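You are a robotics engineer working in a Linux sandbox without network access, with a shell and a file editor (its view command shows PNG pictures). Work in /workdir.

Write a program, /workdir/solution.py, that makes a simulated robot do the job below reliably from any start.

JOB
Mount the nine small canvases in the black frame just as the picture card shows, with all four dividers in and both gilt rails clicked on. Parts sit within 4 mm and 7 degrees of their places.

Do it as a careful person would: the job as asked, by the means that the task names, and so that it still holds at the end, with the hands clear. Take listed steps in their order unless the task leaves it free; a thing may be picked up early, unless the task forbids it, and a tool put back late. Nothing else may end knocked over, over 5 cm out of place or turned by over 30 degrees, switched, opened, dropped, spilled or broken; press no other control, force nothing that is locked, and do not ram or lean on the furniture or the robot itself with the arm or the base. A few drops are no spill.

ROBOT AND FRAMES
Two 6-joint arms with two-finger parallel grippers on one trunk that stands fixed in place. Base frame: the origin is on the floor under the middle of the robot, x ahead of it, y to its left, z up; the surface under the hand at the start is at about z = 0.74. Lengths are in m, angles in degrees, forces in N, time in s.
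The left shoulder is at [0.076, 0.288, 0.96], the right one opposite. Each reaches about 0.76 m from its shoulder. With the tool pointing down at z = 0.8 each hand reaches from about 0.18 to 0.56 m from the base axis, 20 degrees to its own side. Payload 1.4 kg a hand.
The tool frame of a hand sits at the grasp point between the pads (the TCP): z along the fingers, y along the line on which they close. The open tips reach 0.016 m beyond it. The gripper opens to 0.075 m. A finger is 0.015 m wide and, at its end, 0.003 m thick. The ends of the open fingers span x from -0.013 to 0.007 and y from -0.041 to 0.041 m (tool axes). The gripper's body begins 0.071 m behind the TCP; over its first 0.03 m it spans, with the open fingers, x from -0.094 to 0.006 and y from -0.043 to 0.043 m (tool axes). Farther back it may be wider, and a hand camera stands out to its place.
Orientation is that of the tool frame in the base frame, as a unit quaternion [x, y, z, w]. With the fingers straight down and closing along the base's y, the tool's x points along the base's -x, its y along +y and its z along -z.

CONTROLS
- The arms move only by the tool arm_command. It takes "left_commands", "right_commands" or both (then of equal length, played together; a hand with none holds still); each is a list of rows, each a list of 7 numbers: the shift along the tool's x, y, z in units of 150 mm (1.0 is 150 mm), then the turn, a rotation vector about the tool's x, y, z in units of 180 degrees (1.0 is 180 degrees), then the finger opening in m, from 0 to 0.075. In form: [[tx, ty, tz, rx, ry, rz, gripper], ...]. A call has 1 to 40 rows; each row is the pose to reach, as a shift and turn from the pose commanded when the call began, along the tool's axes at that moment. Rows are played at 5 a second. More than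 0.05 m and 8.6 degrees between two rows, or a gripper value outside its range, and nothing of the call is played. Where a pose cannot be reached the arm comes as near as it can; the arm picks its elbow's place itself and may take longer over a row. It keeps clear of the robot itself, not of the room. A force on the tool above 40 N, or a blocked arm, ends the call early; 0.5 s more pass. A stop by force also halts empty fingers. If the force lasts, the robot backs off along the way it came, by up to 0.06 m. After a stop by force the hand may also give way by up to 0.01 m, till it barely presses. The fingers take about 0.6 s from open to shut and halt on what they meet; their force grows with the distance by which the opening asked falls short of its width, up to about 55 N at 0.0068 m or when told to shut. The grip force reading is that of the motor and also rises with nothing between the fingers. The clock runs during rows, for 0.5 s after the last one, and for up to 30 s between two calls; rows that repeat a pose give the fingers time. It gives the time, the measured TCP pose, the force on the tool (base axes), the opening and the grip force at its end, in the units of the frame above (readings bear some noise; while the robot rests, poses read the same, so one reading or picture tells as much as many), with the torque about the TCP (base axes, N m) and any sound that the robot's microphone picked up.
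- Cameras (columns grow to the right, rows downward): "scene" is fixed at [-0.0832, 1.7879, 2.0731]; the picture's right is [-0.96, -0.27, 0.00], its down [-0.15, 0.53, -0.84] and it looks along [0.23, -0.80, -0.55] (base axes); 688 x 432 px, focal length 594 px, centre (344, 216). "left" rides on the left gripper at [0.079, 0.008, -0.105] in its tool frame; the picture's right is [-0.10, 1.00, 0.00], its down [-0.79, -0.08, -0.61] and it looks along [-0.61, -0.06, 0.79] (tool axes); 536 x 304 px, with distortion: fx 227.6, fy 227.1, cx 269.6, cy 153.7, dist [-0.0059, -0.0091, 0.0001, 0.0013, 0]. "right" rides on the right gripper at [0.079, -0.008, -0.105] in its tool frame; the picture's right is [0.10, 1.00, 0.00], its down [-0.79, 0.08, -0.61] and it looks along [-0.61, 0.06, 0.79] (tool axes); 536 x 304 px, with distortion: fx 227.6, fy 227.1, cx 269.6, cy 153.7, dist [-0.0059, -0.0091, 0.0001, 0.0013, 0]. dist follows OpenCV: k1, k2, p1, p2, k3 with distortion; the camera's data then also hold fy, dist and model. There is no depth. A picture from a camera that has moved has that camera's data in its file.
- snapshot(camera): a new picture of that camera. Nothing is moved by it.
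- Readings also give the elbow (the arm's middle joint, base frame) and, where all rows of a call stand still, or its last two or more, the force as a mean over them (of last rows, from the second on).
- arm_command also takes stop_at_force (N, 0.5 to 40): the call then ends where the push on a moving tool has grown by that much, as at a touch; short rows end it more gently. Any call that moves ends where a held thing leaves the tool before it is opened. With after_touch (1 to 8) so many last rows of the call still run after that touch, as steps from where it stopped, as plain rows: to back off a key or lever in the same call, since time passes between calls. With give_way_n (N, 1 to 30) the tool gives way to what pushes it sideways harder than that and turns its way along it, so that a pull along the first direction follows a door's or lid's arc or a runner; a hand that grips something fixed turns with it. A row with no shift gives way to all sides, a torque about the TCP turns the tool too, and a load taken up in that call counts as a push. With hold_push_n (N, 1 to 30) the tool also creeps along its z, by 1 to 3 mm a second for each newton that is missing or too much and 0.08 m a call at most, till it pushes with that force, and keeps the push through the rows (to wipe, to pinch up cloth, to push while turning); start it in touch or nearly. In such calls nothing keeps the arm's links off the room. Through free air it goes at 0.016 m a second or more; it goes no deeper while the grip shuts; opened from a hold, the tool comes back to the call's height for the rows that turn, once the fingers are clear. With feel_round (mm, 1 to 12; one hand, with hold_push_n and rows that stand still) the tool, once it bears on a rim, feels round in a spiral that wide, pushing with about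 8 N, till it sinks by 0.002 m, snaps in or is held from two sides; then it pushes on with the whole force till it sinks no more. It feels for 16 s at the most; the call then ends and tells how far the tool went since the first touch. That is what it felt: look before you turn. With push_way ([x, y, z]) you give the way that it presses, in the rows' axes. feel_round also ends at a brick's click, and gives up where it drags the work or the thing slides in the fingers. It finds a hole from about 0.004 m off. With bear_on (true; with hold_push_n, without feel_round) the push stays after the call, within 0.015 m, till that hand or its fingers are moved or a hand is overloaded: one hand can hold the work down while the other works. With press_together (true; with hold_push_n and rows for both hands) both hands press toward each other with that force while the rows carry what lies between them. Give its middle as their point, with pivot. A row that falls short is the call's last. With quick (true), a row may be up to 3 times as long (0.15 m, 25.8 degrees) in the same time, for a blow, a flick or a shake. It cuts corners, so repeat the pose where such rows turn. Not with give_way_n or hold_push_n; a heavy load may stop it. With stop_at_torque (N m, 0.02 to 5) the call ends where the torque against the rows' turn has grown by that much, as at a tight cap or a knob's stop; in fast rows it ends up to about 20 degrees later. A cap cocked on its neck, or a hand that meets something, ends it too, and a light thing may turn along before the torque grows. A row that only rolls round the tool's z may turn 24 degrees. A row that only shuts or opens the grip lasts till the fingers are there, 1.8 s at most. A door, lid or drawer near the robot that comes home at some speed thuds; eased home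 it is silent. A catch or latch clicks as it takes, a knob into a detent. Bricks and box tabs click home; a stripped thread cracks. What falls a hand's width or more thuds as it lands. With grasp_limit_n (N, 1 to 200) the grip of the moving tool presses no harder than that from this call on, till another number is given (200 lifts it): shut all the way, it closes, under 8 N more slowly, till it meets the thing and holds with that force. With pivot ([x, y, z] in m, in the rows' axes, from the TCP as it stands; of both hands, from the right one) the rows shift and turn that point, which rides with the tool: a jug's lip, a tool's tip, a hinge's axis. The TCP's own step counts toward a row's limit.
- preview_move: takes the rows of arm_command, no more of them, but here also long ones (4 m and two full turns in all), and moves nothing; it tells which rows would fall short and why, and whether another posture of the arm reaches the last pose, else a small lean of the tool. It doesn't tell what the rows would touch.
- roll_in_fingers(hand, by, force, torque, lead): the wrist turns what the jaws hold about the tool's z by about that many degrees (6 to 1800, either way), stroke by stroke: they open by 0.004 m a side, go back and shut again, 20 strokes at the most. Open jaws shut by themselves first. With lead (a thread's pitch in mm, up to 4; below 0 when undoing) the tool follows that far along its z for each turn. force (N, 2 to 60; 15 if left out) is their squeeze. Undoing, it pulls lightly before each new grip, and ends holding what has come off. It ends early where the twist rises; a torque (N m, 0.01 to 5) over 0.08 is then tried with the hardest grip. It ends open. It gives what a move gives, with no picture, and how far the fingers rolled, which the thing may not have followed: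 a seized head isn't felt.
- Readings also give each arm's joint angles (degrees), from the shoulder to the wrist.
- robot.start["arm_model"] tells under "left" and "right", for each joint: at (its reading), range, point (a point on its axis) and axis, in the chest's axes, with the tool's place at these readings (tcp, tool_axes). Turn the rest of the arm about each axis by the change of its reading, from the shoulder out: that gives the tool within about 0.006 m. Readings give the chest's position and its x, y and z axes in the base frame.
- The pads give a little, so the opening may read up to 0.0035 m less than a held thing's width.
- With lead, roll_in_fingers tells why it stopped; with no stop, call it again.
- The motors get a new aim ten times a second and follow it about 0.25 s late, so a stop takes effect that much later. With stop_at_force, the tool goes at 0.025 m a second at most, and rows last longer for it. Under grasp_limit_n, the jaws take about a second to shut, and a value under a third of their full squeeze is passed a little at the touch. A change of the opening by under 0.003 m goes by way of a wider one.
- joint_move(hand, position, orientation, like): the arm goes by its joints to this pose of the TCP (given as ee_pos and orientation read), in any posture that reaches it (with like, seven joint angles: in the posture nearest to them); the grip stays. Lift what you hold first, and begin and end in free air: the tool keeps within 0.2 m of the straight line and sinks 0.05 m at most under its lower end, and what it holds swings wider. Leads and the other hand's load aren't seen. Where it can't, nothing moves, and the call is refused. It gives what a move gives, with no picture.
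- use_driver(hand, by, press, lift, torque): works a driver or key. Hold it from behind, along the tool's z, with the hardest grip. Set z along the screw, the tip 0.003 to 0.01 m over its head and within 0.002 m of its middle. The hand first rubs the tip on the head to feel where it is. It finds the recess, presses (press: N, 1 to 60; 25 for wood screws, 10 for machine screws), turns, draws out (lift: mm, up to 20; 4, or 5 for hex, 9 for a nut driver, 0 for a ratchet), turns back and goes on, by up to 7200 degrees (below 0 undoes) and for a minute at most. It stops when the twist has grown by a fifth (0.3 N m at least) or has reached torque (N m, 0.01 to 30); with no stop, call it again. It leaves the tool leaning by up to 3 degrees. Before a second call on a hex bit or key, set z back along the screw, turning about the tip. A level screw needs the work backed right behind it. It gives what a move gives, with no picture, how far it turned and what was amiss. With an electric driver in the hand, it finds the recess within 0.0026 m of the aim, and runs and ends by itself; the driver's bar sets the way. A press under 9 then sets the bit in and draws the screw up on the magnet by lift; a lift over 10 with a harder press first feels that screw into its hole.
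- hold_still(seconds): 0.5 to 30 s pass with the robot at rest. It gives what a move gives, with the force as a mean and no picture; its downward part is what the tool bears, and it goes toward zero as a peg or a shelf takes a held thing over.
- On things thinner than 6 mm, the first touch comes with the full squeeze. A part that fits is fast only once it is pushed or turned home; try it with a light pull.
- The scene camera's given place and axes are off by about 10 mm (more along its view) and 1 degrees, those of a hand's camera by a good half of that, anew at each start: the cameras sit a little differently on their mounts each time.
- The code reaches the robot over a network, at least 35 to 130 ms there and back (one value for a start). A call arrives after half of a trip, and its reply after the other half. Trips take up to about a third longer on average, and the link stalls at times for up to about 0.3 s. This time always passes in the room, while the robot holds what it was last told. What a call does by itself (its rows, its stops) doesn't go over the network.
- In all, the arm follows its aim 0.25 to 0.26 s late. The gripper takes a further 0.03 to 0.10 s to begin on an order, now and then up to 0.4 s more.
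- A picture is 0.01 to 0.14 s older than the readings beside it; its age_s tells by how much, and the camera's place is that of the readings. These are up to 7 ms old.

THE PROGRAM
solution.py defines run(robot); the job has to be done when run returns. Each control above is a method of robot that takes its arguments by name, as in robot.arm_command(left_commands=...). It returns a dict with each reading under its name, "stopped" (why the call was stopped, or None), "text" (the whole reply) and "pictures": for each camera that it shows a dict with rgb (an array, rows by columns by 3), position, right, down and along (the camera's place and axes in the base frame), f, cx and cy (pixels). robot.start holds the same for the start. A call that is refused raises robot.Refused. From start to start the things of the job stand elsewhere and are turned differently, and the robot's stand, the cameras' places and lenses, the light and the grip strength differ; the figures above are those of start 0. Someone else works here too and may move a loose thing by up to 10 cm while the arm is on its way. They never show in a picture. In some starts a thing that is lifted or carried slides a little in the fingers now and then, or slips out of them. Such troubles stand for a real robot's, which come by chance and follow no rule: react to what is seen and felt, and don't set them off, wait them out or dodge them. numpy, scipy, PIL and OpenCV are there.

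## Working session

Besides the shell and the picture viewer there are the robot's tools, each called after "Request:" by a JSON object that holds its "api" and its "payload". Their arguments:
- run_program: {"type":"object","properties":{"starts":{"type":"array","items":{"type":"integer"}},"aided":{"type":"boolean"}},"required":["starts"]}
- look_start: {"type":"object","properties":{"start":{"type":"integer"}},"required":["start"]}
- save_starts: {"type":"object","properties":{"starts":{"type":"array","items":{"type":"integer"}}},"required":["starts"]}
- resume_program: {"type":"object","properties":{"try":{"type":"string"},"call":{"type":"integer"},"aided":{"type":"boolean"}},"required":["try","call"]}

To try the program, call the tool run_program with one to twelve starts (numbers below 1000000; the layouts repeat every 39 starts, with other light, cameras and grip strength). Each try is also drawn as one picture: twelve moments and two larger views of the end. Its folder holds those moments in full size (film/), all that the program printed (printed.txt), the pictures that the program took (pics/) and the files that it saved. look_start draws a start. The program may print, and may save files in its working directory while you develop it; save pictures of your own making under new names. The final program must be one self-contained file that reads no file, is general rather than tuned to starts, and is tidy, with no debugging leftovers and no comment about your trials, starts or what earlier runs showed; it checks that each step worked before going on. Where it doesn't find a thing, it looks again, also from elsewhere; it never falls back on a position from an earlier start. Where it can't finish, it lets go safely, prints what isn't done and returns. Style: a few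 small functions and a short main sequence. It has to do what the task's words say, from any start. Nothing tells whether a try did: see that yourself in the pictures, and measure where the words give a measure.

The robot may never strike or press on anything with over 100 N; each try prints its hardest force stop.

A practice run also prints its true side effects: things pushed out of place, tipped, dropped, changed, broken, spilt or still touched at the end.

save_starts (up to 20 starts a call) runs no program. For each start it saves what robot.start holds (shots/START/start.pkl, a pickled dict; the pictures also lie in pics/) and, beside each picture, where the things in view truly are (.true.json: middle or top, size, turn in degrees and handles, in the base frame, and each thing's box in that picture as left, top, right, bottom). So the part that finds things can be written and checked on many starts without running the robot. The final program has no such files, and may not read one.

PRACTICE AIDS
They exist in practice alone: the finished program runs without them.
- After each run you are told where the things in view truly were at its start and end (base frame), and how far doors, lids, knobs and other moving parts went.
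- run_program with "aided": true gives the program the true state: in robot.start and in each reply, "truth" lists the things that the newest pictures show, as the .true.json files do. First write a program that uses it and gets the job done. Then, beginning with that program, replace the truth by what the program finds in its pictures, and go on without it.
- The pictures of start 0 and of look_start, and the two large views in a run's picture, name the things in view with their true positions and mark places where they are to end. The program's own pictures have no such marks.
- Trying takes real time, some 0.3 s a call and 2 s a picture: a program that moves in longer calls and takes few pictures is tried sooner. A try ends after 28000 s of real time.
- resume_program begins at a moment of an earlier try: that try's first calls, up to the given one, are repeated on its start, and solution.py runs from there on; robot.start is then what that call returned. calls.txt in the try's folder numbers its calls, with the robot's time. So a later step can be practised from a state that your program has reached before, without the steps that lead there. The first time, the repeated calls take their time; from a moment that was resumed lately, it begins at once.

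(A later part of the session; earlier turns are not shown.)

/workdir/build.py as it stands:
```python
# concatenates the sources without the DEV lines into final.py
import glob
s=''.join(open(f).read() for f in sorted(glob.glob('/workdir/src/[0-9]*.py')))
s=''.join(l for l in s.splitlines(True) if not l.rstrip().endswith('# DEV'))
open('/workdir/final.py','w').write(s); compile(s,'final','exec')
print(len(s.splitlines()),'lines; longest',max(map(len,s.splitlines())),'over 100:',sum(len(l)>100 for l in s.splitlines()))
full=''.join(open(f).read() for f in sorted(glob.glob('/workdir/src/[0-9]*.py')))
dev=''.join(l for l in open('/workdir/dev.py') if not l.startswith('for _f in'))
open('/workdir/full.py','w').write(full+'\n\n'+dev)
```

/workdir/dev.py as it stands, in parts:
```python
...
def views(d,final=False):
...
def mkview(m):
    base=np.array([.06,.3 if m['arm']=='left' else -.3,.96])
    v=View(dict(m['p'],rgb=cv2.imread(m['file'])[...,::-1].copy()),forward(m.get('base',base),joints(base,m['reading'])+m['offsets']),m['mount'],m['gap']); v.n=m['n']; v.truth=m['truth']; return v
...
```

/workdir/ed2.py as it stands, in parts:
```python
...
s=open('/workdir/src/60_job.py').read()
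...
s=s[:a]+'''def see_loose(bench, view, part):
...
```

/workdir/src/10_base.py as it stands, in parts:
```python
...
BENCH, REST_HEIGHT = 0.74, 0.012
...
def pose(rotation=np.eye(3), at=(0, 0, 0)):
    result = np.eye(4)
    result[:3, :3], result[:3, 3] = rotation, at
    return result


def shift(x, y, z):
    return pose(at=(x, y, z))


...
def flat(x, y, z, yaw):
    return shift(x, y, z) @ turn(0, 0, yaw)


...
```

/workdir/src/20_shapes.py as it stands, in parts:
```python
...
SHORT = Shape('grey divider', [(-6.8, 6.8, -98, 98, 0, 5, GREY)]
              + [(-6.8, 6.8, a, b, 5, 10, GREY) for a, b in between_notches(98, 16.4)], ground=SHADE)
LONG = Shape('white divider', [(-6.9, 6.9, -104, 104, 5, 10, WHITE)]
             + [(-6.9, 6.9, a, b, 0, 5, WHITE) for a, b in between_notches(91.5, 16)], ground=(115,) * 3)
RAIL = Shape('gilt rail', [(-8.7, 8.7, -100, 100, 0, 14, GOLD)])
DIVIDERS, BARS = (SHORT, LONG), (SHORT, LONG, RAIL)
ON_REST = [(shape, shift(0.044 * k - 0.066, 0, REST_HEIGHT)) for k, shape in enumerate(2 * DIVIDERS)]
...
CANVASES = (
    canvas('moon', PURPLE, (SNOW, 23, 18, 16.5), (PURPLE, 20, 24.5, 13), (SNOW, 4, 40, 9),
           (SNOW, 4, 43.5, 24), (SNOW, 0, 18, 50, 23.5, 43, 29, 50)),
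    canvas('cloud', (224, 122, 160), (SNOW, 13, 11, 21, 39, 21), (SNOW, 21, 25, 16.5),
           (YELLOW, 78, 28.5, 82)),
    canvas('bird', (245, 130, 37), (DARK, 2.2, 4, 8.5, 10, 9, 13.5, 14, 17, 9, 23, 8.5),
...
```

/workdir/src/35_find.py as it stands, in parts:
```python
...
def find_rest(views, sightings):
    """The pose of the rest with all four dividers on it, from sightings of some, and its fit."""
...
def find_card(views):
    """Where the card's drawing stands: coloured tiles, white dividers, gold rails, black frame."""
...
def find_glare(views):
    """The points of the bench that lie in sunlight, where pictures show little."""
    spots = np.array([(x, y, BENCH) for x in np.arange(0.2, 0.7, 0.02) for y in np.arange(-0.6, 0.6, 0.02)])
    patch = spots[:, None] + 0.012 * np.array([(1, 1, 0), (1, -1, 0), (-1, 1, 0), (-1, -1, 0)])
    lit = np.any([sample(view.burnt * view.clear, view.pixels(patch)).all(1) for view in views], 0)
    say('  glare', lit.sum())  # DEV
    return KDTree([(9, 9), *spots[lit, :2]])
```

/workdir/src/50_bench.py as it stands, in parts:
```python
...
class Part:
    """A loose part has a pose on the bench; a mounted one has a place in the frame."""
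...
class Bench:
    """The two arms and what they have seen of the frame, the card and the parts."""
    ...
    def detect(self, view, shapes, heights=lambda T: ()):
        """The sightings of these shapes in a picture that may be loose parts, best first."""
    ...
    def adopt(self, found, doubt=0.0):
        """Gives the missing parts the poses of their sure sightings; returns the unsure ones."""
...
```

```bash
cd /workdir; cat dev.py | head -120; cat > t41.py <<'EOF'
# offline survey replay with rest template
exec(open('dev.py').read())
import sys
say=lambda *a:0
def fake(d,V):
    b=Bench.__new__(Bench); b.parts=[Part(s) for s in (*DIVIDERS,*DIVIDERS, *CANVASES, RAIL, RAIL)]
    card=find_card([mkview(m) for m in V if m['tag']=='card']); b.card=card; b.left=type('A',(),dict(card=card))
    b.frame=flat(5,5,BENCH,0); b.fixed=[(card @ shift(0.056, 0.018, 0), np.array([0.21, 0.098]), 0.265)]
    return b
NM={SHORT:'short divider',LONG:'long divider'}
for d in sorted(sum([glob.glob('runs/'+a) for a in sys.argv[1:]],[])):
    V=views(d); b=fake(d,V); S=[m for m in V if m['tag']=='survey']; t0=time.process_time()
    VS=[(m,mkview(m)) for m in S]
    found=sorted((s for m,v in VS for s in b.detect(v,BARS if m['arm']=='left' else CANVASES)),key=lambda s:-s.quality)
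    ts=[t for m in S for t in m['truth'] or []]
    def err(s,T):
        c=[t for t in ts if t['name']==NM.get(s,s.name)]
        return min([np.linalg.norm(t['centre'][:2]-T[:2,3]) for t in c]+[9])*1000
    out=[]
    rest,q=find_rest([v for m,v in VS if m['arm']=='left'],found)
    if q>0.5:
        for part,(_,place) in zip(b.parts,ON_REST): part.pose=rest@place
    left=b.adopt(found)
    for p in b.parts:
        out.append('%.0f%s'%(err(p.shape,p.pose),'/%.0f'%(p.pose[2,3]*1000) if p.shape in DIVIDERS else '')+'A'*bool(p.askew) if p.pose is not None else 'MISS '+p.shape.name+str([('%.2f/%.0f'%(s.quality,err(s.shape,s.pose))) for s in left if s.shape is p.shape][:4]))
    g=find_glare([v for m,v in VS])
    print(d,'rest %.2f'%q,'glare',g.n-1,'%.0fs'%(time.process_time()-t0),' '.join(out),flush=True)
EOF
(python3 t41.py '033_start1*' > o1.txt 2>&1 &  python3 t41.py '033_start[2-9]*' > o2.txt 2>&1; wait); cat o1.txt o2.txt
```

```text
# dev harness: loads the sources, adds logging
import glob,pickle,time,os,sys,json
for _f in sorted(glob.glob('/workdir/src/[0-9]*.py')): exec(compile(open(_f).read(),_f,'exec'))
np.set_printoptions(suppress=True,linewidth=200,precision=2)
def mm(T): v=to_vector(T); return np.r_[v[:3]*1000,v[3:]].round(2)
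def say(*a):
    with open('log.txt','a') as f: print(*a,file=f)
def draw(view,items,K=2,gam=0.6):
    im=cv2.resize((255*np.clip(view.rgb/255.,0,1)**gam).astype(np.uint8),None,fx=K,fy=K,interpolation=cv2.INTER_CUBIC)
    for i,(s,T) in enumerate(items):
        P,n,c=view.edges(s,T,items[:i]+items[i+1:])
        if len(P)==0: continue
        uv=view.pixels(apply(T,P)); off,st=find_edges(view.sharp,uv,n,c,2)
        for u,o,w in zip(uv,off,st):
            cv2.circle(im,tuple(np.round(((u+.5)*K-.5)*8).astype(int)),6,(0,255,0) if abs(o)<1 and w>10 else (255,0,0),-1,cv2.LINE_AA,3)
    return im
def wr(n,im): cv2.imwrite(n,im[...,::-1])
def things(arm):
    return arm.robot.snapshot(camera=arm.name)['truth']
def tpose(t): return flat(t['centre'][0],t['centre'][1],t['foot_top_z'][0],t['yaw'])
_VIEWS=[]; TAG=['']
def _look(self):
    r=self.robot.snapshot(camera=self.name); p=r['pictures'][self.name]; self.listen(r)
    if r.get('heard'): say('   HEARD in snapshot',r['heard'])
    with open('views.pkl','ab') as f: pickle.dump(dict(n=len(_VIEWS),arm=self.name,p={k:v for k,v in p.items() if k!='rgb'},base=self.base,reading=self.reading,offsets=self.offsets,mount=self.mount,gap=self.gap,truth=r.get('truth'),tag=TAG[0],time=self.reply['time_s']),f)
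    _VIEWS.append(1); v=View(p,self.hand,self.mount,self.gap); v.n=len(_VIEWS)-1; v.truth=r.get('truth'); return v
Arm.look=_look
def views(d,final=False):
    out=[]; fs=[f for f in sorted(glob.glob(d+'/pics/*.png'),key=lambda f:int(f.split('/')[-1].split('_')[0])) if '/000_' not in f]
    with open(d+'/views.pkl','rb') as f:
        while True:
            try: out.append(pickle.load(f))
            except EOFError: break
    last={m['arm']:m for m in out}
    for m,f in zip(out,fs):
        m['file']=f
        if final: m.update({k:v for k,v in last[m['arm']].items() if k in('offsets','mount','base')})
    return out
def mkview(m):
    base=np.array([.06,.3 if m['arm']=='left' else -.3,.96])
    v=View(dict(m['p'],rgb=cv2.imread(m['file'])[...,::-1].copy()),forward(m.get('base',base),joints(base,m['reading'])+m['offsets']),m['mount'],m['gap']); v.n=m['n']; v.truth=m['truth']; return v
def grid(ims,c):
    h=max(i.shape[0] for i in ims); w=max(i.shape[1] for i in ims); o=np.zeros(((len(ims)+c-1)//c*h,c*w,3),np.uint8)
    for k,i in enumerate(ims): o[k//c*h:k//c*h+i.shape[0],k%c*w:k%c*w+i.shape[1]]=i
    return o
def truth_in_frame(view,shape,place):
    if not getattr(view,'truth',None): return ''
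    try:
        F=tpose([t for t in view.truth if 'frame' in t['name']][0]); S=F@place
        nm={SHORT:'short divider',LONG:'long divider'}.get(shape,shape.name)
        t=min((t for t in view.truth if t['name']==nm),key=lambda t:np.linalg.norm(t['centre']-S[:3,3]))
        d=apply(inverse(S),np.array(t['centre']))*1000
        return 'TRUE(%.0f %.0f z %.0f..%.0f yaw %.0f)'%(d[0],d[1],(t['foot_top_z'][0]-BENCH-place[2,3])*1000,(t['foot_top_z'][1]-BENCH-place[2,3]-shape.height)*1000,(t['yaw']-yaw_of(S)+90)%180-90)
    except Exception as e: return 'TRUE?'
def report(bench,part,vs):
    nm={SHORT:'short divider',LONG:'long divider'}.get(part.shape,part.shape.name)
    ts=[t for v in vs for t in (v.truth or []) if t['name']==nm]
    if not ts: return say('  seen',nm,mm(part.pose)[[0,1,2,5]])
    t=min(ts,key=lambda t:np.linalg.norm(t['centre']-part.pose[:3,3])); e=mm(inverse(tpose(t))@part.pose)[[0,1,2,5]]
    say('  seen',nm,mm(part.pose)[[0,1,2,5]].round(0),'err',e.round(0))
def truth_of(view,shape,T):
    if not getattr(view,'truth',None): return ''
    nm={SHORT:'short divider',LONG:'long divider'}.get(shape,shape.name)
    ts=[t for t in view.truth if t['name']==nm]
    if not ts: return 'T?'
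    t=min(ts,key=lambda t:np.linalg.norm(t['centre']-T[:3,3]))
    d=apply(inverse(T),np.array(t['centre']))*1000-[0,0,shape.height*500]
    return 'T(%.0f %.0f %.0f tilt %.0f/%.0f)'%(*d,t['tilt'],tilt_of(T))
_note=Arm.note
def _n(self,reply):
    _note(self,reply)
    t=[l for l in reply.get('text','').split('\n') if l.strip() and not re.match(r'(left|right)_[a-z_ ]+: [-\[0-9]|time_s|chest|stops so far|(left|right) joints allow',l)]
    if VERBOSE[0] and hasattr(self,'aim'): say('      call',getattr(self.robot,'n',0),self.name,'%.1f'%reply['time_s'],mm(self.reading)[:3],'trunk %.3f'%room_to_trunk(self.hand),'lim %.0f'%self.reaches(self.hand), reply[self.name+'_joint angles'])
    if t and reply is not self.robot.start: say('   TEXT',self.name,' | '.join(t)[:400])
Arm.note=_n
_travel=Arm.travel
def _t(self,T):
    if self.reply['time_s']>CAP[0]: CAP[0]=1e9; raise Lost('dev time cap')
    _travel(self,T)
Arm.travel=_t
CAP=[3000]; VERBOSE=[0]; RESUME=[None]
class Counted:
    def __init__(s,r,n=0): s.r=r; s.n=n; s.start=r.start; s.Refused=r.Refused
    def __getattr__(s,k):
        def f(**a): s.n+=1; return getattr(s.r,k)(**a)
        return f
SHAPES={s.name:s for s in (FRAME,*BARS,*CANVASES)}
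def checkpoint(bench,part=None):
    class P(pickle.Pickler):
        def persistent_id(s,o):
            if isinstance(o,Shape): return ('shape',o.name)
            if isinstance(o,Arm): return ('arm',bench.arms.index(o))
            if isinstance(o,Part): return ('part',bench.parts.index(o))
            if isinstance(o,Counted): return ('robot',0)
    n=bench.left.robot.n
    with open('state_%d.pkl'%n,'wb') as f: P(f).dump((bench.__dict__,[dict(a.__dict__,reply={k:v for k,v in a.reply.items() if k!='pictures'}) for a in bench.arms],[p.__dict__ for p in bench.parts]))
    say('CHECKPOINT',n,part and part.shape.name)
def restore(robot,path):
    b=Bench.__new__(Bench); arms=[Arm.__new__(Arm) for _ in range(2)]; parts=[Part(RAIL) for _ in range(15)]
    class U(pickle.Unpickler):
        def persistent_load(s,p): return {'shape':SHAPES,'arm':arms,'part':parts,'robot':[robot]}[p[0]][p[1]]
    d,A,Ps=U(open(path,'rb')).load(); b.__dict__.update(d)
    for o,x in zip(arms+parts,A+Ps): o.__dict__.update(x)
    b.set_place(parts[0],parts[0].place); return b
_run=run
def run(robot):
    import traceback
    global Bench,prepare
    robot=Counted(robot)
    try:
        if RESUME[0]:
            robot.n=int(RESUME[0].split('_')[-1][:-4]); b=restore(robot,'/workdir/runs/'+RESUME[0]); Bench=lambda r:b; prepare=lambda b:0
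        _run(robot)
    except Exception: say(traceback.format_exc()); print('FAILED',traceback.format_exc()[-300:])
    say('END cpu %.0f calls %d'%(time.process_time(),robot.n))
runs/033_start11 rest 0.78 glare 26 16s 7/749 7/749 7/750 7/750 5 6 10 4 10 8 3 3 9 4 4
runs/033_start13 rest 0.70 glare 0 16s 4/752 4/752 4/752 4/752 9 5 6 6 6 3 8 8 3 8 7
runs/033_start14 rest 0.79 glare 0 17s 3/750 4/750 5/750 5/750 3 3 1 5 7 3 4 5 MISS field canvas['0.63/5', '0.33/6', '0.32/652', '0.31/573'] 4 2
runs/033_start15 rest 0.73 glare 0 17s 8/746 9/746 9/745 9/745 5 5 5 9 1 3 7 3 4 6 3
runs/033_start17 rest 0.71 glare 64 18s 0/750 1/750 2/750 2/750 5 4 1 2 4 3 1 2 4 3 MISS gilt rail['0.43/4', '0.23/25']
runs/033_start19 rest 0.68 glare 15 17s 5/752 5/752 5/752 5/752 5 6 7 7 3 8 7 6 7 3 MISS gilt rail['0.49/26']
runs/033_start22 rest 0.75 glare 0 15s 14/744 14/743 14/743 15/742 2 3 3 7 4 1 7 5 4 9 14
runs/033_start30 rest 0.77 glare 0 17s 4/753 5/753 6/753 7/753 4 3 3 7 3 3 3 7 1 6 7
runs/033_start37 rest 0.83 glare 0 17s 5/751 5/751 5/751 5/751 3 5 4 4 7 4 4A 1 MISS field canvas['0.65/7', '0.33/605', '0.32/3', '0.30/526'] 5 11
runs/033_start5 rest 0.80 glare 0 18s 11/750 11/750 10/751 11/751 6 4 3 3 5 1 11 2 5 8 9
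runs/033_start6 rest 0.72 glare 0 17s 11/748 11/748 11/748 11/747 2 1 7 9 4 6 8 6 6 10 7
runs/033_start8 rest 0.66 glare 72 18s 7/751 6/752 6/752 6/752 3 4 6 5 5 6 0 2 2 3 4
```

```bash
cd /workdir; python3 build.py; cp full.py solution.py; cp -r src src_036
```

```text
1809 lines; longest 141 over 100: 143
```

Request:
{"api": "run_program", "payload": {"starts": [9,10,16,20,21,25,26,27,28,8,13,17], "aided": true}}

```text
start 9: the program ran to its end; ended at 1755 s after 751 calls; force stops 0; side effects: none; picture: runs/036_start9/film.png
truly, at the start (base frame, m): floater frame middle [0.524, -0.042, 0.751], turned -100.0 degrees; short divider middle [0.488, 0.266, 0.757], turned -90.0 degrees; long divider middle [0.488, 0.222, 0.757], turned -90.0 degrees; short divider middle [0.488, 0.178, 0.757], turned -90.0 degrees; long divider middle [0.488, 0.134, 0.757], turned -90.0 degrees; moon canvas middle [0.305, -0.399, 0.751], turned -63.0 degrees; cloud canvas middle [0.413, -0.355, 0.751], turned -85.0 degrees; bird canvas middle [0.334, -0.127, 0.751], turned -114.0 degrees; mountain canvas middle [0.698, -0.434, 0.751], turned 42.0 degrees; sun canvas middle [0.33, 0.063, 0.751], turned -34.0 degrees; barn canvas middle [0.535, -0.359, 0.751], turned 31.0 degrees; lake canvas middle [0.499, -0.48, 0.751], turned 119.0 degrees; tree canvas middle [0.528, -0.261, 0.751], turned 86.0 degrees; field canvas middle [0.332, -0.209, 0.751], turned 167.0 degrees; gilt rail middle [0.55, 0.388, 0.747], turned -80.0 degrees; gilt rail middle [0.434, 0.331, 0.747], turned -93.0 degrees
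truly, at the end (base frame, m): floater frame middle [0.374, -0.016, 0.751], turned -96.0 degrees; short divider middle [0.371, -0.049, 0.751], turned -96.0 degrees; long divider middle [0.407, -0.02, 0.751], turned 174.0 degrees; short divider middle [0.377, 0.016, 0.751], turned -96.0 degrees; long divider middle [0.341, -0.013, 0.751], turned 174.0 degrees; moon canvas middle [0.447, 0.042, 0.757], turned -96.0 degrees; cloud canvas middle [0.439, -0.024, 0.757], turned -96.0 degrees; bird canvas middle [0.434, -0.089, 0.757], turned -96.0 degrees; mountain canvas middle [0.38, 0.05, 0.757], turned -95.0 degrees; sun canvas middle [0.372, -0.016, 0.757], turned -96.0 degrees; barn canvas middle [0.366, -0.082, 0.757], turned -96.0 degrees; lake canvas middle [0.314, 0.054, 0.757], turned -96.0 degrees; tree canvas middle [0.307, -0.01, 0.757], turned -96.0 degrees; field canvas middle [0.3, -0.073, 0.757], turned -96.0 degrees; gilt rail middle [0.363, -0.124, 0.763], turned -96.0 degrees; gilt rail middle [0.385, 0.091, 0.763], turned -96.0 degrees
All parts are mounted, and both rails are clicked on.

start 10: the program ran to its end; ended at 1339 s after 570 calls; force stops 0; side effects: none; picture: runs/036_start10/film.png
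truly, at the start (base frame, m): floater frame middle [0.419, 0.069, 0.751], turned -93.0 degrees; short divider middle [0.43, 0.369, 0.757], turned -91.0 degrees; long divider middle [0.429, 0.325, 0.757], turned -91.0 degrees; short divider middle [0.428, 0.281, 0.757], turned -91.0 degrees; long divider middle [0.427, 0.237, 0.757], turned -91.0 degrees; moon canvas middle [0.238, 0.012, 0.751], turned 81.0 degrees; cloud canvas middle [0.35, -0.35, 0.751], turned 24.0 degrees; bird canvas middle [0.404, -0.153, 0.751], turned 118.0 degrees; mountain canvas middle [0.641, -0.171, 0.751], turned 2.0 degrees; sun canvas middle [0.314, -0.257, 0.751], turned 114.0 degrees; barn canvas middle [0.503, -0.392, 0.751], turned 12.0 degrees; lake canvas middle [0.268, -0.12, 0.751], turned 160.0 degrees; tree canvas middle [0.509, -0.11, 0.751], turned 0.0 degrees; field canvas middle [0.511, -0.288, 0.751], turned -179.0 degrees; gilt rail middle [0.488, 0.477, 0.747], turned 101.0 degrees; gilt rail middle [0.356, 0.554, 0.747], turned -88.0 degrees
truly, at the end (base frame, m): floater frame middle [0.414, 0.072, 0.751], turned -93.0 degrees; short divider middle [0.412, 0.04, 0.751], turned -93.0 degrees; long divider middle [0.447, 0.071, 0.751], turned 177.0 degrees; short divider middle [0.415, 0.105, 0.751], turned -93.0 degrees; long divider middle [0.38, 0.074, 0.751], turned 177.0 degrees; moon canvas middle [0.482, 0.136, 0.757], turned -93.0 degrees; cloud canvas middle [0.481, 0.069, 0.757], turned -93.0 degrees; bird canvas middle [0.475, 0.003, 0.757], turned -93.0 degrees; mountain canvas middle [0.416, 0.138, 0.757], turned -93.0 degrees; sun canvas middle [0.413, 0.072, 0.757], turned -93.0 degrees; barn canvas middle [0.411, 0.005, 0.757], turned -93.0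 degrees; lake canvas middle [0.351, 0.14, 0.757], turned -93.0 degrees; tree canvas middle [0.348, 0.076, 0.757], turned -93.0 degrees; field canvas middle [0.345, 0.011, 0.757], turned -93.0 degrees; gilt rail middle [0.419, 0.18, 0.763], turned 87.0 degrees; gilt rail middle [0.408, -0.036, 0.763], turned -93.0 degrees
All parts are mounted, and both rails are clicked on.

start 16: the program ran to its end; ended at 1356 s after 600 calls; force stops 0; side effects: none; picture: runs/036_start16/film.png
truly, at the start (base frame, m): floater frame middle [0.514, 0.02, 0.751], turned -93.0 degrees; short divider middle [0.482, 0.324, 0.757], turned -91.0 degrees; long divider middle [0.481, 0.28, 0.757], turned -91.0 degrees; short divider middle [0.48, 0.236, 0.757], turned -91.0 degrees; long divider middle [0.479, 0.192, 0.757], turned -91.0 degrees; moon canvas middle [0.329, -0.014, 0.751], turned -177.0 degrees; cloud canvas middle [0.622, -0.188, 0.751], turned 39.0 degrees; bird canvas middle [0.42, -0.444, 0.751], turned -61.0 degrees; mountain canvas middle [0.682, -0.436, 0.751], turned 104.0 degrees; sun canvas middle [0.448, -0.239, 0.751], turned -165.0 degrees; barn canvas middle [0.539, -0.215, 0.751], turned 170.0 degrees; lake canvas middle [0.41, -0.324, 0.751], turned -146.0 degrees; tree canvas middle [0.602, -0.366, 0.751], turned 166.0 degrees; field canvas middle [0.349, -0.214, 0.751], turned -126.0 degrees; gilt rail middle [0.519, 0.393, 0.747], turned -95.0 degrees; gilt rail middle [0.551, 0.472, 0.747], turned -82.0 degrees
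truly, at the end (base frame, m): floater frame middle [0.38, -0.014, 0.751], turned -91.0 degrees; short divider middle [0.379, -0.047, 0.751], turned -91.0 degrees; long divider middle [0.413, -0.015, 0.751], turned 179.0 degrees; short divider middle [0.381, 0.019, 0.751], turned -91.0 degrees; long divider middle [0.347, -0.013, 0.751], turned 179.0 degrees; moon canvas middle [0.447, 0.05, 0.757], turned -91.0 degrees; cloud canvas middle [0.446, -0.017, 0.757], turned -91.0 degrees; bird canvas middle [0.444, -0.08, 0.757], turned -91.0 degrees; mountain canvas middle [0.381, 0.053, 0.757], turned -91.0 degrees; sun canvas middle [0.38, -0.015, 0.757], turned -91.0 degrees; barn canvas middle [0.378, -0.081, 0.757], turned -91.0 degrees; lake canvas middle [0.315, 0.052, 0.757], turned -91.0 degrees; tree canvas middle [0.313, -0.013, 0.757], turned -91.0 degrees; field canvas middle [0.312, -0.077, 0.757], turned -91.0 degrees; gilt rail middle [0.382, 0.094, 0.763], turned -91.0 degrees; gilt rail middle [0.378, -0.122, 0.763], turned -91.0 degrees
Trouble: the right arm is stopped: no room
Trouble: the fingers missed the mountain canvas
All parts are mounted, and both rails are clicked on.

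start 20: the program ran to its end; ended at 1351 s after 571 calls; force stops 0; side effects: none; picture: runs/036_start20/film.png
truly, at the start (base frame, m): floater frame middle [0.477, -0.03, 0.751], turned -92.0 degrees; short divider middle [0.462, 0.265, 0.757], turned -91.0 degrees; long divider middle [0.461, 0.221, 0.757], turned -91.0 degrees; short divider middle [0.46, 0.177, 0.757], turned -91.0 degrees; long divider middle [0.459, 0.133, 0.757], turned -91.0 degrees; moon canvas middle [0.315, -0.406, 0.751], turned -174.0 degrees; cloud canvas middle [0.629, -0.511, 0.751], turned 71.0 degrees; bird canvas middle [0.359, -0.482, 0.751], turned 102.0 degrees; mountain canvas middle [0.749, -0.341, 0.751], turned -86.0 degrees; sun canvas middle [0.448, -0.323, 0.751], turned -26.0 degrees; barn canvas middle [0.341, -0.231, 0.751], turned 174.0 degrees; lake canvas middle [0.534, -0.298, 0.751], turned 122.0 degrees; tree canvas middle [0.419, -0.206, 0.751], turned -30.0 degrees; field canvas middle [0.336, -0.321, 0.751], turned -5.0 degrees; gilt rail middle [0.381, 0.346, 0.747], turned -91.0 degrees; gilt rail middle [0.556, 0.46, 0.747], turned 79.0 degrees
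truly, at the end (base frame, m): floater frame middle [0.365, -0.086, 0.751], turned -94.0 degrees; short divider middle [0.362, -0.12, 0.751], turned -94.0 degrees; long divider middle [0.398, -0.089, 0.751], turned 176.0 degrees; short divider middle [0.368, -0.054, 0.751], turned -94.0 degrees; long divider middle [0.332, -0.084, 0.751], turned 176.0 degrees; moon canvas middle [0.435, -0.025, 0.757], turned -94.0 degrees; cloud canvas middle [0.429, -0.092, 0.757], turned -94.0 degrees; bird canvas middle [0.425, -0.156, 0.757], turned -94.0 degrees; mountain canvas middle [0.749, -0.341, 0.751], turned -86.0 degrees; sun canvas middle [0.364, -0.087, 0.757], turned -94.0 degrees; barn canvas middle [0.359, -0.152, 0.757], turned -94.0 degrees; lake canvas middle [0.303, -0.017, 0.757], turned -95.0 degrees; tree canvas middle [0.298, -0.082, 0.757], turned -94.0 degrees; field canvas middle [0.294, -0.147, 0.757], turned -94.0 degrees; gilt rail middle [0.381, 0.346, 0.747], turned -91.0 degrees; gilt rail middle [0.556, 0.46, 0.747], turned 79.0 degrees
Stopped: the mountain canvas lies out of reach
Not mounted: mountain canvas, gilt rail, gilt rail. Rails clicked on: 0 of 2.

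start 21: the program ran to its end; ended at 1551 s after 666 calls; force stops 0; side effects: none; picture: runs/036_start21/film.png
truly, at the start (base frame, m): floater frame middle [0.493, -0.031, 0.751], turned -89.0 degrees; short divider middle [0.471, 0.274, 0.757], turned -91.0 degrees; long divider middle [0.471, 0.23, 0.757], turned -91.0 degrees; short divider middle [0.47, 0.186, 0.757], turned -91.0 degrees; long divider middle [0.47, 0.142, 0.757], turned -91.0 degrees; moon canvas middle [0.428, -0.394, 0.751], turned 61.0 degrees; cloud canvas middle [0.42, -0.288, 0.751], turned 118.0 degrees; bird canvas middle [0.315, -0.263, 0.751], turned 88.0 degrees; mountain canvas middle [0.54, -0.371, 0.751], turned -7.0 degrees; sun canvas middle [0.318, -0.017, 0.751], turned 179.0 degrees; barn canvas middle [0.341, -0.39, 0.751], turned -131.0 degrees; lake canvas middle [0.315, -0.498, 0.751], turned -143.0 degrees; tree canvas middle [0.658, -0.333, 0.751], turned -171.0 degrees; field canvas middle [0.577, -0.215, 0.751], turned -116.0 degrees; gilt rail middle [0.383, 0.34, 0.747], turned -101.0 degrees; gilt rail middle [0.561, 0.434, 0.747], turned 92.0 degrees
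truly, at the end (base frame, m): floater frame middle [0.39, -0.032, 0.751], turned -88.0 degrees; short divider middle [0.391, -0.065, 0.751], turned -88.0 degrees; long divider middle [0.423, -0.031, 0.751], turned -178.0 degrees; short divider middle [0.388, 0.001, 0.751], turned -88.0 degrees; long divider middle [0.356, -0.034, 0.751], turned -178.0 degrees; moon canvas middle [0.452, 0.036, 0.757], turned -88.0 degrees; cloud canvas middle [0.455, -0.03, 0.757], turned -88.0 degrees; bird canvas middle [0.457, -0.095, 0.757], turned -88.0 degrees; mountain canvas middle [0.387, 0.034, 0.757], turned -88.0 degrees; sun canvas middle [0.389, -0.033, 0.757], turned -88.0 degrees; barn canvas middle [0.392, -0.098, 0.757], turned -88.0 degrees; lake canvas middle [0.321, 0.03, 0.757], turned -88.0 degrees; tree canvas middle [0.323, -0.035, 0.757], turned -87.0 degrees; field canvas middle [0.325, -0.099, 0.757], turned -87.0 degrees; gilt rail middle [0.385, 0.076, 0.763], turned -88.0 degrees; gilt rail middle [0.394, -0.14, 0.763], turned 92.0 degrees
Trouble: the left arm is stopped: stopped in row 8 (left hand): the held thing left the tool; the commanded pose is now the measured one
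Trouble: the left arm is stopped: stopped in row 7 (left hand): the held thing left the tool; the commanded pose is now the measured one
All parts are mounted, and both rails are clicked on.

start 25: the program ran to its end; ended at 1238 s after 556 calls; force stops 0; side effects: none; picture: runs/036_start25/film.png
truly, at the start (base frame, m): floater frame middle [0.444, -0.053, 0.751], turned -91.0 degrees; short divider middle [0.335, 0.265, 0.757], turned -87.0 degrees; long divider middle [0.337, 0.221, 0.757], turned -87.0 degrees; short divider middle [0.34, 0.177, 0.757], turned -87.0 degrees; long divider middle [0.343, 0.133, 0.757], turned -87.0 degrees; moon canvas middle [0.353, -0.261, 0.751], turned 83.0 degrees; cloud canvas middle [0.401, -0.453, 0.751], turned 101.0 degrees; bird canvas middle [0.553, -0.375, 0.751], turned -173.0 degrees; mountain canvas middle [0.264, -0.188, 0.751], turned 160.0 degrees; sun canvas middle [0.457, -0.262, 0.751], turned -92.0 degrees; barn canvas middle [0.382, -0.368, 0.751], turned -121.0 degrees; lake canvas middle [0.714, -0.246, 0.751], turned 163.0 degrees; tree canvas middle [0.545, -0.295, 0.751], turned -20.0 degrees; field canvas middle [0.587, -0.457, 0.751], turned 60.0 degrees; gilt rail middle [0.44, 0.446, 0.747], turned 112.0 degrees; gilt rail middle [0.576, 0.342, 0.747], turned 88.0 degrees
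truly, at the end (base frame, m): floater frame middle [0.409, -0.036, 0.751], turned -90.0 degrees; short divider middle [0.409, -0.069, 0.751], turned -90.0 degrees; long divider middle [0.442, -0.036, 0.751], turned 180.0 degrees; short divider middle [0.41, -0.004, 0.751], turned -90.0 degrees; long divider middle [0.377, -0.036, 0.751], turned 180.0 degrees; moon canvas middle [0.475, 0.029, 0.757], turned -90.0 degrees; cloud canvas middle [0.475, -0.036, 0.757], turned -90.0 degrees; bird canvas middle [0.474, -0.102, 0.757], turned -90.0 degrees; mountain canvas middle [0.409, 0.03, 0.757], turned -90.0 degrees; sun canvas middle [0.409, -0.037, 0.757], turned -90.0 degrees; barn canvas middle [0.409, -0.103, 0.757], turned -90.0 degrees; lake canvas middle [0.342, 0.028, 0.757], turned -90.0 degrees; tree canvas middle [0.343, -0.037, 0.757], turned -90.0 degrees; field canvas middle [0.342, -0.101, 0.757], turned -90.0 degrees; gilt rail middle [0.41, -0.144, 0.763], turned -90.0 degrees; gilt rail middle [0.409, 0.072, 0.763], turned 90.0 degrees
All parts are mounted, and both rails are clicked on.

start 26: the program ran to its end; ended at 2160 s after 869 calls; force stops 0; side effects: none; picture: runs/036_start26/film.png
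truly, at the start (base frame, m): floater frame middle [0.458, 0.024, 0.751], turned -91.0 degrees; short divider middle [0.489, 0.335, 0.757], turned -106.0 degrees; long divider middle [0.476, 0.293, 0.757], turned -106.0 degrees; short divider middle [0.464, 0.251, 0.757], turned -106.0 degrees; long divider middle [0.452, 0.209, 0.757], turned -106.0 degrees; moon canvas middle [0.421, -0.391, 0.751], turned 100.0 degrees; cloud canvas middle [0.3, -0.425, 0.751], turned 25.0 degrees; bird canvas middle [0.267, -0.029, 0.751], turned 44.0 degrees; mountain canvas middle [0.543, -0.156, 0.751], turned 33.0 degrees; sun canvas middle [0.443, -0.179, 0.751], turned 19.0 degrees; barn canvas middle [0.429, -0.311, 0.751], turned 92.0 degrees; lake canvas middle [0.528, -0.263, 0.751], turned -88.0 degrees; tree canvas middle [0.271, -0.253, 0.751], turned -76.0 degrees; field canvas middle [0.563, -0.392, 0.751], turned 160.0 degrees; gilt rail middle [0.363, 0.502, 0.747], turned -88.0 degrees; gilt rail middle [0.516, 0.414, 0.747], turned -94.0 degrees
truly, at the end (base frame, m): floater frame middle [0.379, 0.024, 0.751], turned -85.0 degrees; short divider middle [0.382, -0.008, 0.751], turned -85.0 degrees; long divider middle [0.411, 0.027, 0.751], turned -175.0 degrees; short divider middle [0.376, 0.057, 0.751], turned -85.0 degrees; long divider middle [0.346, 0.022, 0.751], turned -175.0 degrees; moon canvas middle [0.438, 0.095, 0.757], turned -85.0 degrees; cloud canvas middle [0.444, 0.029, 0.757], turned -85.0 degrees; bird canvas middle [0.451, -0.034, 0.757], turned -85.0 degrees; mountain canvas middle [0.373, 0.089, 0.757], turned -85.0 degrees; sun canvas middle [0.378, 0.024, 0.757], turned -85.0 degrees; barn canvas middle [0.385, -0.041,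 0.757], turned -85.0 degrees; lake canvas middle [0.307, 0.083, 0.757], turned -85.0 degrees; tree canvas middle [0.313, 0.018, 0.757], turned -85.0 degrees; field canvas middle [0.318, -0.045, 0.757], turned -85.0 degrees; gilt rail middle [0.37, 0.132, 0.763], turned -85.0 degrees; gilt rail middle [0.388, -0.083, 0.763], turned -85.0 degrees
Trouble: the fingers missed the mountain canvas
Trouble: the fingers missed the gilt rail
All parts are mounted, and both rails are clicked on.

start 27: the program ran to its end; ended at 1999 s after 840 calls; force stops 0; side effects: none; picture: runs/036_start27/film.png
truly, at the start (base frame, m): floater frame middle [0.522, -0.029, 0.751], turned -87.0 degrees; short divider middle [0.496, 0.268, 0.757], turned -92.0 degrees; long divider middle [0.495, 0.224, 0.757], turned -92.0 degrees; short divider middle [0.494, 0.18, 0.757], turned -92.0 degrees; long divider middle [0.492, 0.136, 0.757], turned -92.0 degrees; moon canvas middle [0.43, -0.363, 0.751], turned 108.0 degrees; cloud canvas middle [0.656, -0.39, 0.751], turned 27.0 degrees; bird canvas middle [0.461, -0.255, 0.751], turned -147.0 degrees; mountain canvas middle [0.324, -0.063, 0.751], turned -97.0 degrees; sun canvas middle [0.371, -0.508, 0.751], turned -111.0 degrees; barn canvas middle [0.535, -0.375, 0.751], turned 141.0 degrees; lake canvas middle [0.321, -0.299, 0.751], turned -179.0 degrees; tree canvas middle [0.567, -0.25, 0.751], turned 30.0 degrees; field canvas middle [0.305, -0.174, 0.751], turned 62.0 degrees; gilt rail middle [0.463, 0.351, 0.747], turned -92.0 degrees; gilt rail middle [0.518, 0.457, 0.747], turned 101.0 degrees
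truly, at the end (base frame, m): floater frame middle [0.423, -0.003, 0.751], turned -84.0 degrees; short divider middle [0.427, -0.035, 0.751], turned -84.0 degrees; long divider middle [0.456, 0.001, 0.751], turned -174.0 degrees; short divider middle [0.42, 0.03, 0.751], turned -84.0 degrees; long divider middle [0.391, -0.006, 0.751], turned -174.0 degrees; moon canvas middle [0.481, 0.071, 0.757], turned -84.0 degrees; cloud canvas middle [0.487, 0.005, 0.757], turned -84.0 degrees; bird canvas middle [0.496, -0.061, 0.757], turned -84.0 degrees; mountain canvas middle [0.415, 0.063, 0.757], turned -84.0 degrees; sun canvas middle [0.424, -0.002, 0.757], turned -84.0 degrees; barn canvas middle [0.43, -0.068, 0.757], turned -84.0 degrees; lake canvas middle [0.351, 0.054, 0.757], turned -84.0 degrees; tree canvas middle [0.357, -0.01, 0.757], turned -84.0 degrees; field canvas middle [0.365, -0.074, 0.757], turned -83.0 degrees; gilt rail middle [0.435, -0.11, 0.763], turned 96.0 degrees; gilt rail middle [0.412, 0.105, 0.763], turned 96.0 degrees
Trouble: the right arm is stopped: no room
Trouble: the gilt rail is not in the fingers
All parts are mounted, and both rails are clicked on.

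start 28: the program ran to its end; ended at 1516 s after 679 calls; force stops 0; side effects: none; picture: runs/036_start28/film.png
truly, at the start (base frame, m): floater frame middle [0.572, 0.017, 0.751], turned -93.0 degrees; short divider middle [0.536, 0.32, 0.757], turned -94.0 degrees; long divider middle [0.533, 0.276, 0.757], turned -94.0 degrees; short divider middle [0.529, 0.232, 0.757], turned -94.0 degrees; long divider middle [0.526, 0.188, 0.757], turned -94.0 degrees; moon canvas middle [0.657, -0.195, 0.751], turned 89.0 degrees; cloud canvas middle [0.469, -0.292, 0.751], turned 35.0 degrees; bird canvas middle [0.558, -0.389, 0.751], turned -93.0 degrees; mountain canvas middle [0.756, -0.286, 0.751], turned 161.0 degrees; sun canvas middle [0.383, -0.063, 0.751], turned 40.0 degrees; barn canvas middle [0.507, -0.172, 0.751], turned 81.0 degrees; lake canvas middle [0.361, -0.261, 0.751], turned 119.0 degrees; tree canvas middle [0.615, -0.304, 0.751], turned 146.0 degrees; field canvas middle [0.416, -0.393, 0.751], turned -70.0 degrees; gilt rail middle [0.538, 0.37, 0.747], turned -90.0 degrees; gilt rail middle [0.531, 0.463, 0.747], turned -92.0 degrees
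truly, at the end (base frame, m): floater frame middle [0.402, 0.0, 0.751], turned -93.0 degrees; short divider middle [0.404, 0.033, 0.751], turned -93.0 degrees; long divider middle [0.435, -0.001, 0.751], turned 177.0 degrees; short divider middle [0.4, -0.033, 0.751], turned -93.0 degrees; long divider middle [0.369, 0.002, 0.751], turned 177.0 degrees; cloud canvas middle [0.469, -0.003, 0.757], turned -94.0 degrees; bird canvas middle [0.463, -0.071, 0.757], turned -93.0 degrees; sun canvas middle [0.401, 0.0, 0.757], turned -93.0 degrees; barn canvas middle [0.398, -0.066, 0.757], turned -93.0 degrees; lake canvas middle [0.34, 0.068, 0.757], turned -93.0 degrees; tree canvas middle [0.337, 0.004, 0.757], turned -93.0 degrees; field canvas middle [0.332, -0.061, 0.757], turned -92.0 degrees; gilt rail middle [0.408, 0.108, 0.763], turned -93.0 degrees; gilt rail middle [0.396, -0.108, 0.763], turned -93.0 degrees; rimmed roller middle [0.51, -0.56, 0.767], turned -90.0 degrees; canvas ledge middle [0.459, 0.66, 0.749], turned -90.0 degrees
Trouble: the grey divider is not in the fingers
Trouble: the white divider is not in the fingers
All parts are mounted, and both rails are clicked on.

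start 8: the program ran to its end; ended at 988 s after 438 calls; force stops 0; side effects: none; picture: runs/036_start8/film.png
truly, at the start (base frame, m): floater frame middle [0.392, 0.069, 0.751], turned -86.0 degrees; short divider middle [0.438, 0.366, 0.757], turned -90.0 degrees; long divider middle [0.438, 0.322, 0.757], turned -90.0 degrees; short divider middle [0.438, 0.278, 0.757], turned -90.0 degrees; long divider middle [0.438, 0.234, 0.757], turned -90.0 degrees; moon canvas middle [0.607, -0.253, 0.751], turned -135.0 degrees; cloud canvas middle [0.402, -0.229, 0.751], turned 14.0 degrees; bird canvas middle [0.371, -0.114, 0.751], turned -70.0 degrees; mountain canvas middle [0.51, -0.27, 0.751], turned -12.0 degrees; sun canvas middle [0.364, -0.312, 0.751], turned 113.0 degrees; barn canvas middle [0.271, -0.162, 0.751], turned -56.0 degrees; lake canvas middle [0.596, -0.099, 0.751], turned 161.0 degrees; tree canvas middle [0.453, -0.103, 0.751], turned -179.0 degrees; field canvas middle [0.551, -0.37, 0.751], turned -114.0 degrees; gilt rail middle [0.426, 0.434, 0.747], turned -90.0 degrees; gilt rail middle [0.434, 0.516, 0.747], turned -114.0 degrees
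truly, at the end (base frame, m): floater frame middle [0.393, 0.068, 0.751], turned -86.0 degrees; long divider middle [0.426, 0.07, 0.751], turned -176.0 degrees; short divider middle [0.391, 0.101, 0.751], turned -86.0 degrees; long divider middle [0.361, 0.066, 0.751], turned -176.0 degrees; moon canvas middle [0.607, -0.253, 0.751], turned -135.0 degrees; cloud canvas middle [0.458, 0.073, 0.757], turned -86.0 degrees; bird canvas middle [0.463, 0.007, 0.757], turned -86.0 degrees; mountain canvas middle [0.51, -0.27, 0.751], turned -12.0 degrees; sun canvas middle [0.392, 0.068, 0.757], turned -86.0 degrees; barn canvas middle [0.397, 0.001, 0.757], turned -86.0 degrees; tree canvas middle [0.327, 0.063, 0.757], turned -87.0 degrees; field canvas middle [0.551, -0.37, 0.751], turned -114.0 degrees; gilt rail middle [0.426, 0.434, 0.747], turned -90.0 degrees; gilt rail middle [0.434, 0.516, 0.747], turned -114.0 degrees; rimmed roller middle [0.41, -0.51, 0.767], turned -90.0 degrees; roller cradle middle [0.448, -0.51, 0.754], turned -90.0 degrees
Stopped: a tree canvas is not found
Not mounted: moon canvas, mountain canvas, lake canvas, tree canvas, field canvas, gilt rail, gilt rail. Rails clicked on: 0 of 2.

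start 13: the program ran to its end; ended at 1943 s after 824 calls; force stops 0; side effects: none; picture: runs/036_start13/film.png
truly, at the start (base frame, m): floater frame middle [0.445, 0.026, 0.751], turned 91.0 degrees; short divider middle [0.438, 0.316, 0.757], turned -90.0 degrees; long divider middle [0.438, 0.272, 0.757], turned -90.0 degrees; short divider middle [0.438, 0.228, 0.757], turned -90.0 degrees; long divider middle [0.438, 0.184, 0.757], turned -90.0 degrees; moon canvas middle [0.641, -0.292, 0.751], turned -114.0 degrees; cloud canvas middle [0.606, -0.43, 0.751], turned 108.0 degrees; bird canvas middle [0.429, -0.164, 0.751], turned 109.0 degrees; mountain canvas middle [0.327, -0.347, 0.751], turned -75.0 degrees; sun canvas middle [0.303, -0.157, 0.751], turned -89.0 degrees; barn canvas middle [0.46, -0.412, 0.751], turned 103.0 degrees; lake canvas middle [0.553, -0.218, 0.751], turned -149.0 degrees; tree canvas middle [0.256, -0.262, 0.751], turned -74.0 degrees; field canvas middle [0.451, -0.313, 0.751], turned 22.0 degrees; gilt rail middle [0.597, 0.381, 0.747], turned 81.0 degrees; gilt rail middle [0.435, 0.468, 0.747], turned -111.0 degrees
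truly, at the end (base frame, m): floater frame middle [0.404, 0.014, 0.751], turned 89.0 degrees; short divider middle [0.403, -0.019, 0.751], turned -91.0 degrees; long divider middle [0.436, 0.014, 0.751], turned 180.0 degrees; short divider middle [0.404, 0.046, 0.751], turned -90.0 degrees; long divider middle [0.371, 0.014, 0.751], turned 180.0 degrees; moon canvas middle [0.336, -0.05, 0.757], turned 90.0 degrees; cloud canvas middle [0.337, 0.014, 0.757], turned 89.0 degrees; bird canvas middle [0.337, 0.079, 0.757], turned 89.0 degrees; mountain canvas middle [0.403, -0.052, 0.757], turned 89.0 degrees; sun canvas middle [0.403, 0.013, 0.757], turned 89.0 degrees; barn canvas middle [0.405, 0.079, 0.757], turned 90.0 degrees; lake canvas middle [0.47, -0.053, 0.757], turned 90.0 degrees; tree canvas middle [0.469, 0.013, 0.757], turned 89.0 degrees; field canvas middle [0.471, 0.078, 0.757], turned 90.0 degrees; gilt rail middle [0.403, -0.094, 0.763], turned 89.0 degrees; gilt rail middle [0.405, 0.122, 0.763], turned -91.0 degrees
Trouble: the right arm is stopped: no room
Trouble: the right arm is stopped: no room
All parts are mounted, and both rails are clicked on.

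start 17: the program ran to its end; ended at 1353 s after 621 calls; force stops 3, the hardest at 40 N; side effects: none; picture: runs/036_start17/film.png
truly, at the start (base frame, m): floater frame middle [0.438, -0.085, 0.751], turned -90.0 degrees; short divider middle [0.356, 0.217, 0.757], turned -94.0 degrees; long divider middle [0.353, 0.173, 0.757], turned -94.0 degrees; short divider middle [0.35, 0.129, 0.757], turned -94.0 degrees; long divider middle [0.346, 0.085, 0.757], turned -94.0 degrees; moon canvas middle [0.659, -0.441, 0.751], turned -75.0 degrees; cloud canvas middle [0.62, -0.302, 0.751], turned 137.0 degrees; bird canvas middle [0.314, -0.455, 0.751], turned -24.0 degrees; mountain canvas middle [0.42, -0.369, 0.751], turned -65.0 degrees; sun canvas middle [0.332, -0.26, 0.751], turned -81.0 degrees; barn canvas middle [0.576, -0.416, 0.751], turned 136.0 degrees; lake canvas middle [0.421, -0.458, 0.751], turned 125.0 degrees; tree canvas middle [0.467, -0.267, 0.751], turned 73.0 degrees; field canvas middle [0.282, -0.342, 0.751], turned -122.0 degrees; gilt rail middle [0.445, 0.291, 0.747], turned -89.0 degrees; gilt rail middle [0.405, 0.391, 0.747], turned 105.0 degrees
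truly, at the end (base frame, m): floater frame middle [0.481, -0.055, 0.751], turned -86.0 degrees; short divider middle [0.484, -0.088, 0.751], turned -86.0 degrees; long divider middle [0.515, -0.053, 0.751], turned -176.0 degrees; short divider middle [0.479, -0.022, 0.751], turned -86.0 degrees; long divider middle [0.449, -0.057, 0.751], turned 4.0 degrees; moon canvas middle [0.659, -0.441, 0.751], turned -75.0 degrees; cloud canvas middle [0.62, -0.302, 0.751], turned 137.0 degrees; bird canvas middle [0.551, -0.116, 0.757], turned -86.0 degrees; mountain canvas middle [0.476, 0.009, 0.757], turned -86.0 degrees; sun canvas middle [0.481, -0.056, 0.757], turned -86.0 degrees; barn canvas middle [0.576, -0.416, 0.751], turned 136.0 degrees; lake canvas middle [0.41, 0.007, 0.757], turned -86.0 degrees; tree canvas middle [0.467, -0.267, 0.751], turned 73.0 degrees; field canvas middle [0.419, -0.125, 0.757], turned -86.0 degrees; gilt rail middle [0.445, 0.291, 0.747], turned -89.0 degrees; gilt rail middle [0.405, 0.391, 0.747], turned 105.0 degrees
Trouble: the right arm is stopped: no room
Trouble: the right arm is stopped: stopped in row 3 (right hand): the force on the tool passed its limit at 40 N (the readings are from after the stop); the commanded pose is now the measured one
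Trouble: the right arm is stopped: stopped in row 2 (right hand): the force on the tool passed its limit at 40 N (the readings are from after the stop); the commanded pose is now the measured one
Stopped: a lake canvas is not found
Not mounted: moon canvas, cloud canvas, barn canvas, lake canvas, tree canvas, gilt rail, gilt rail. Rails clicked on: 0 of 2.
```

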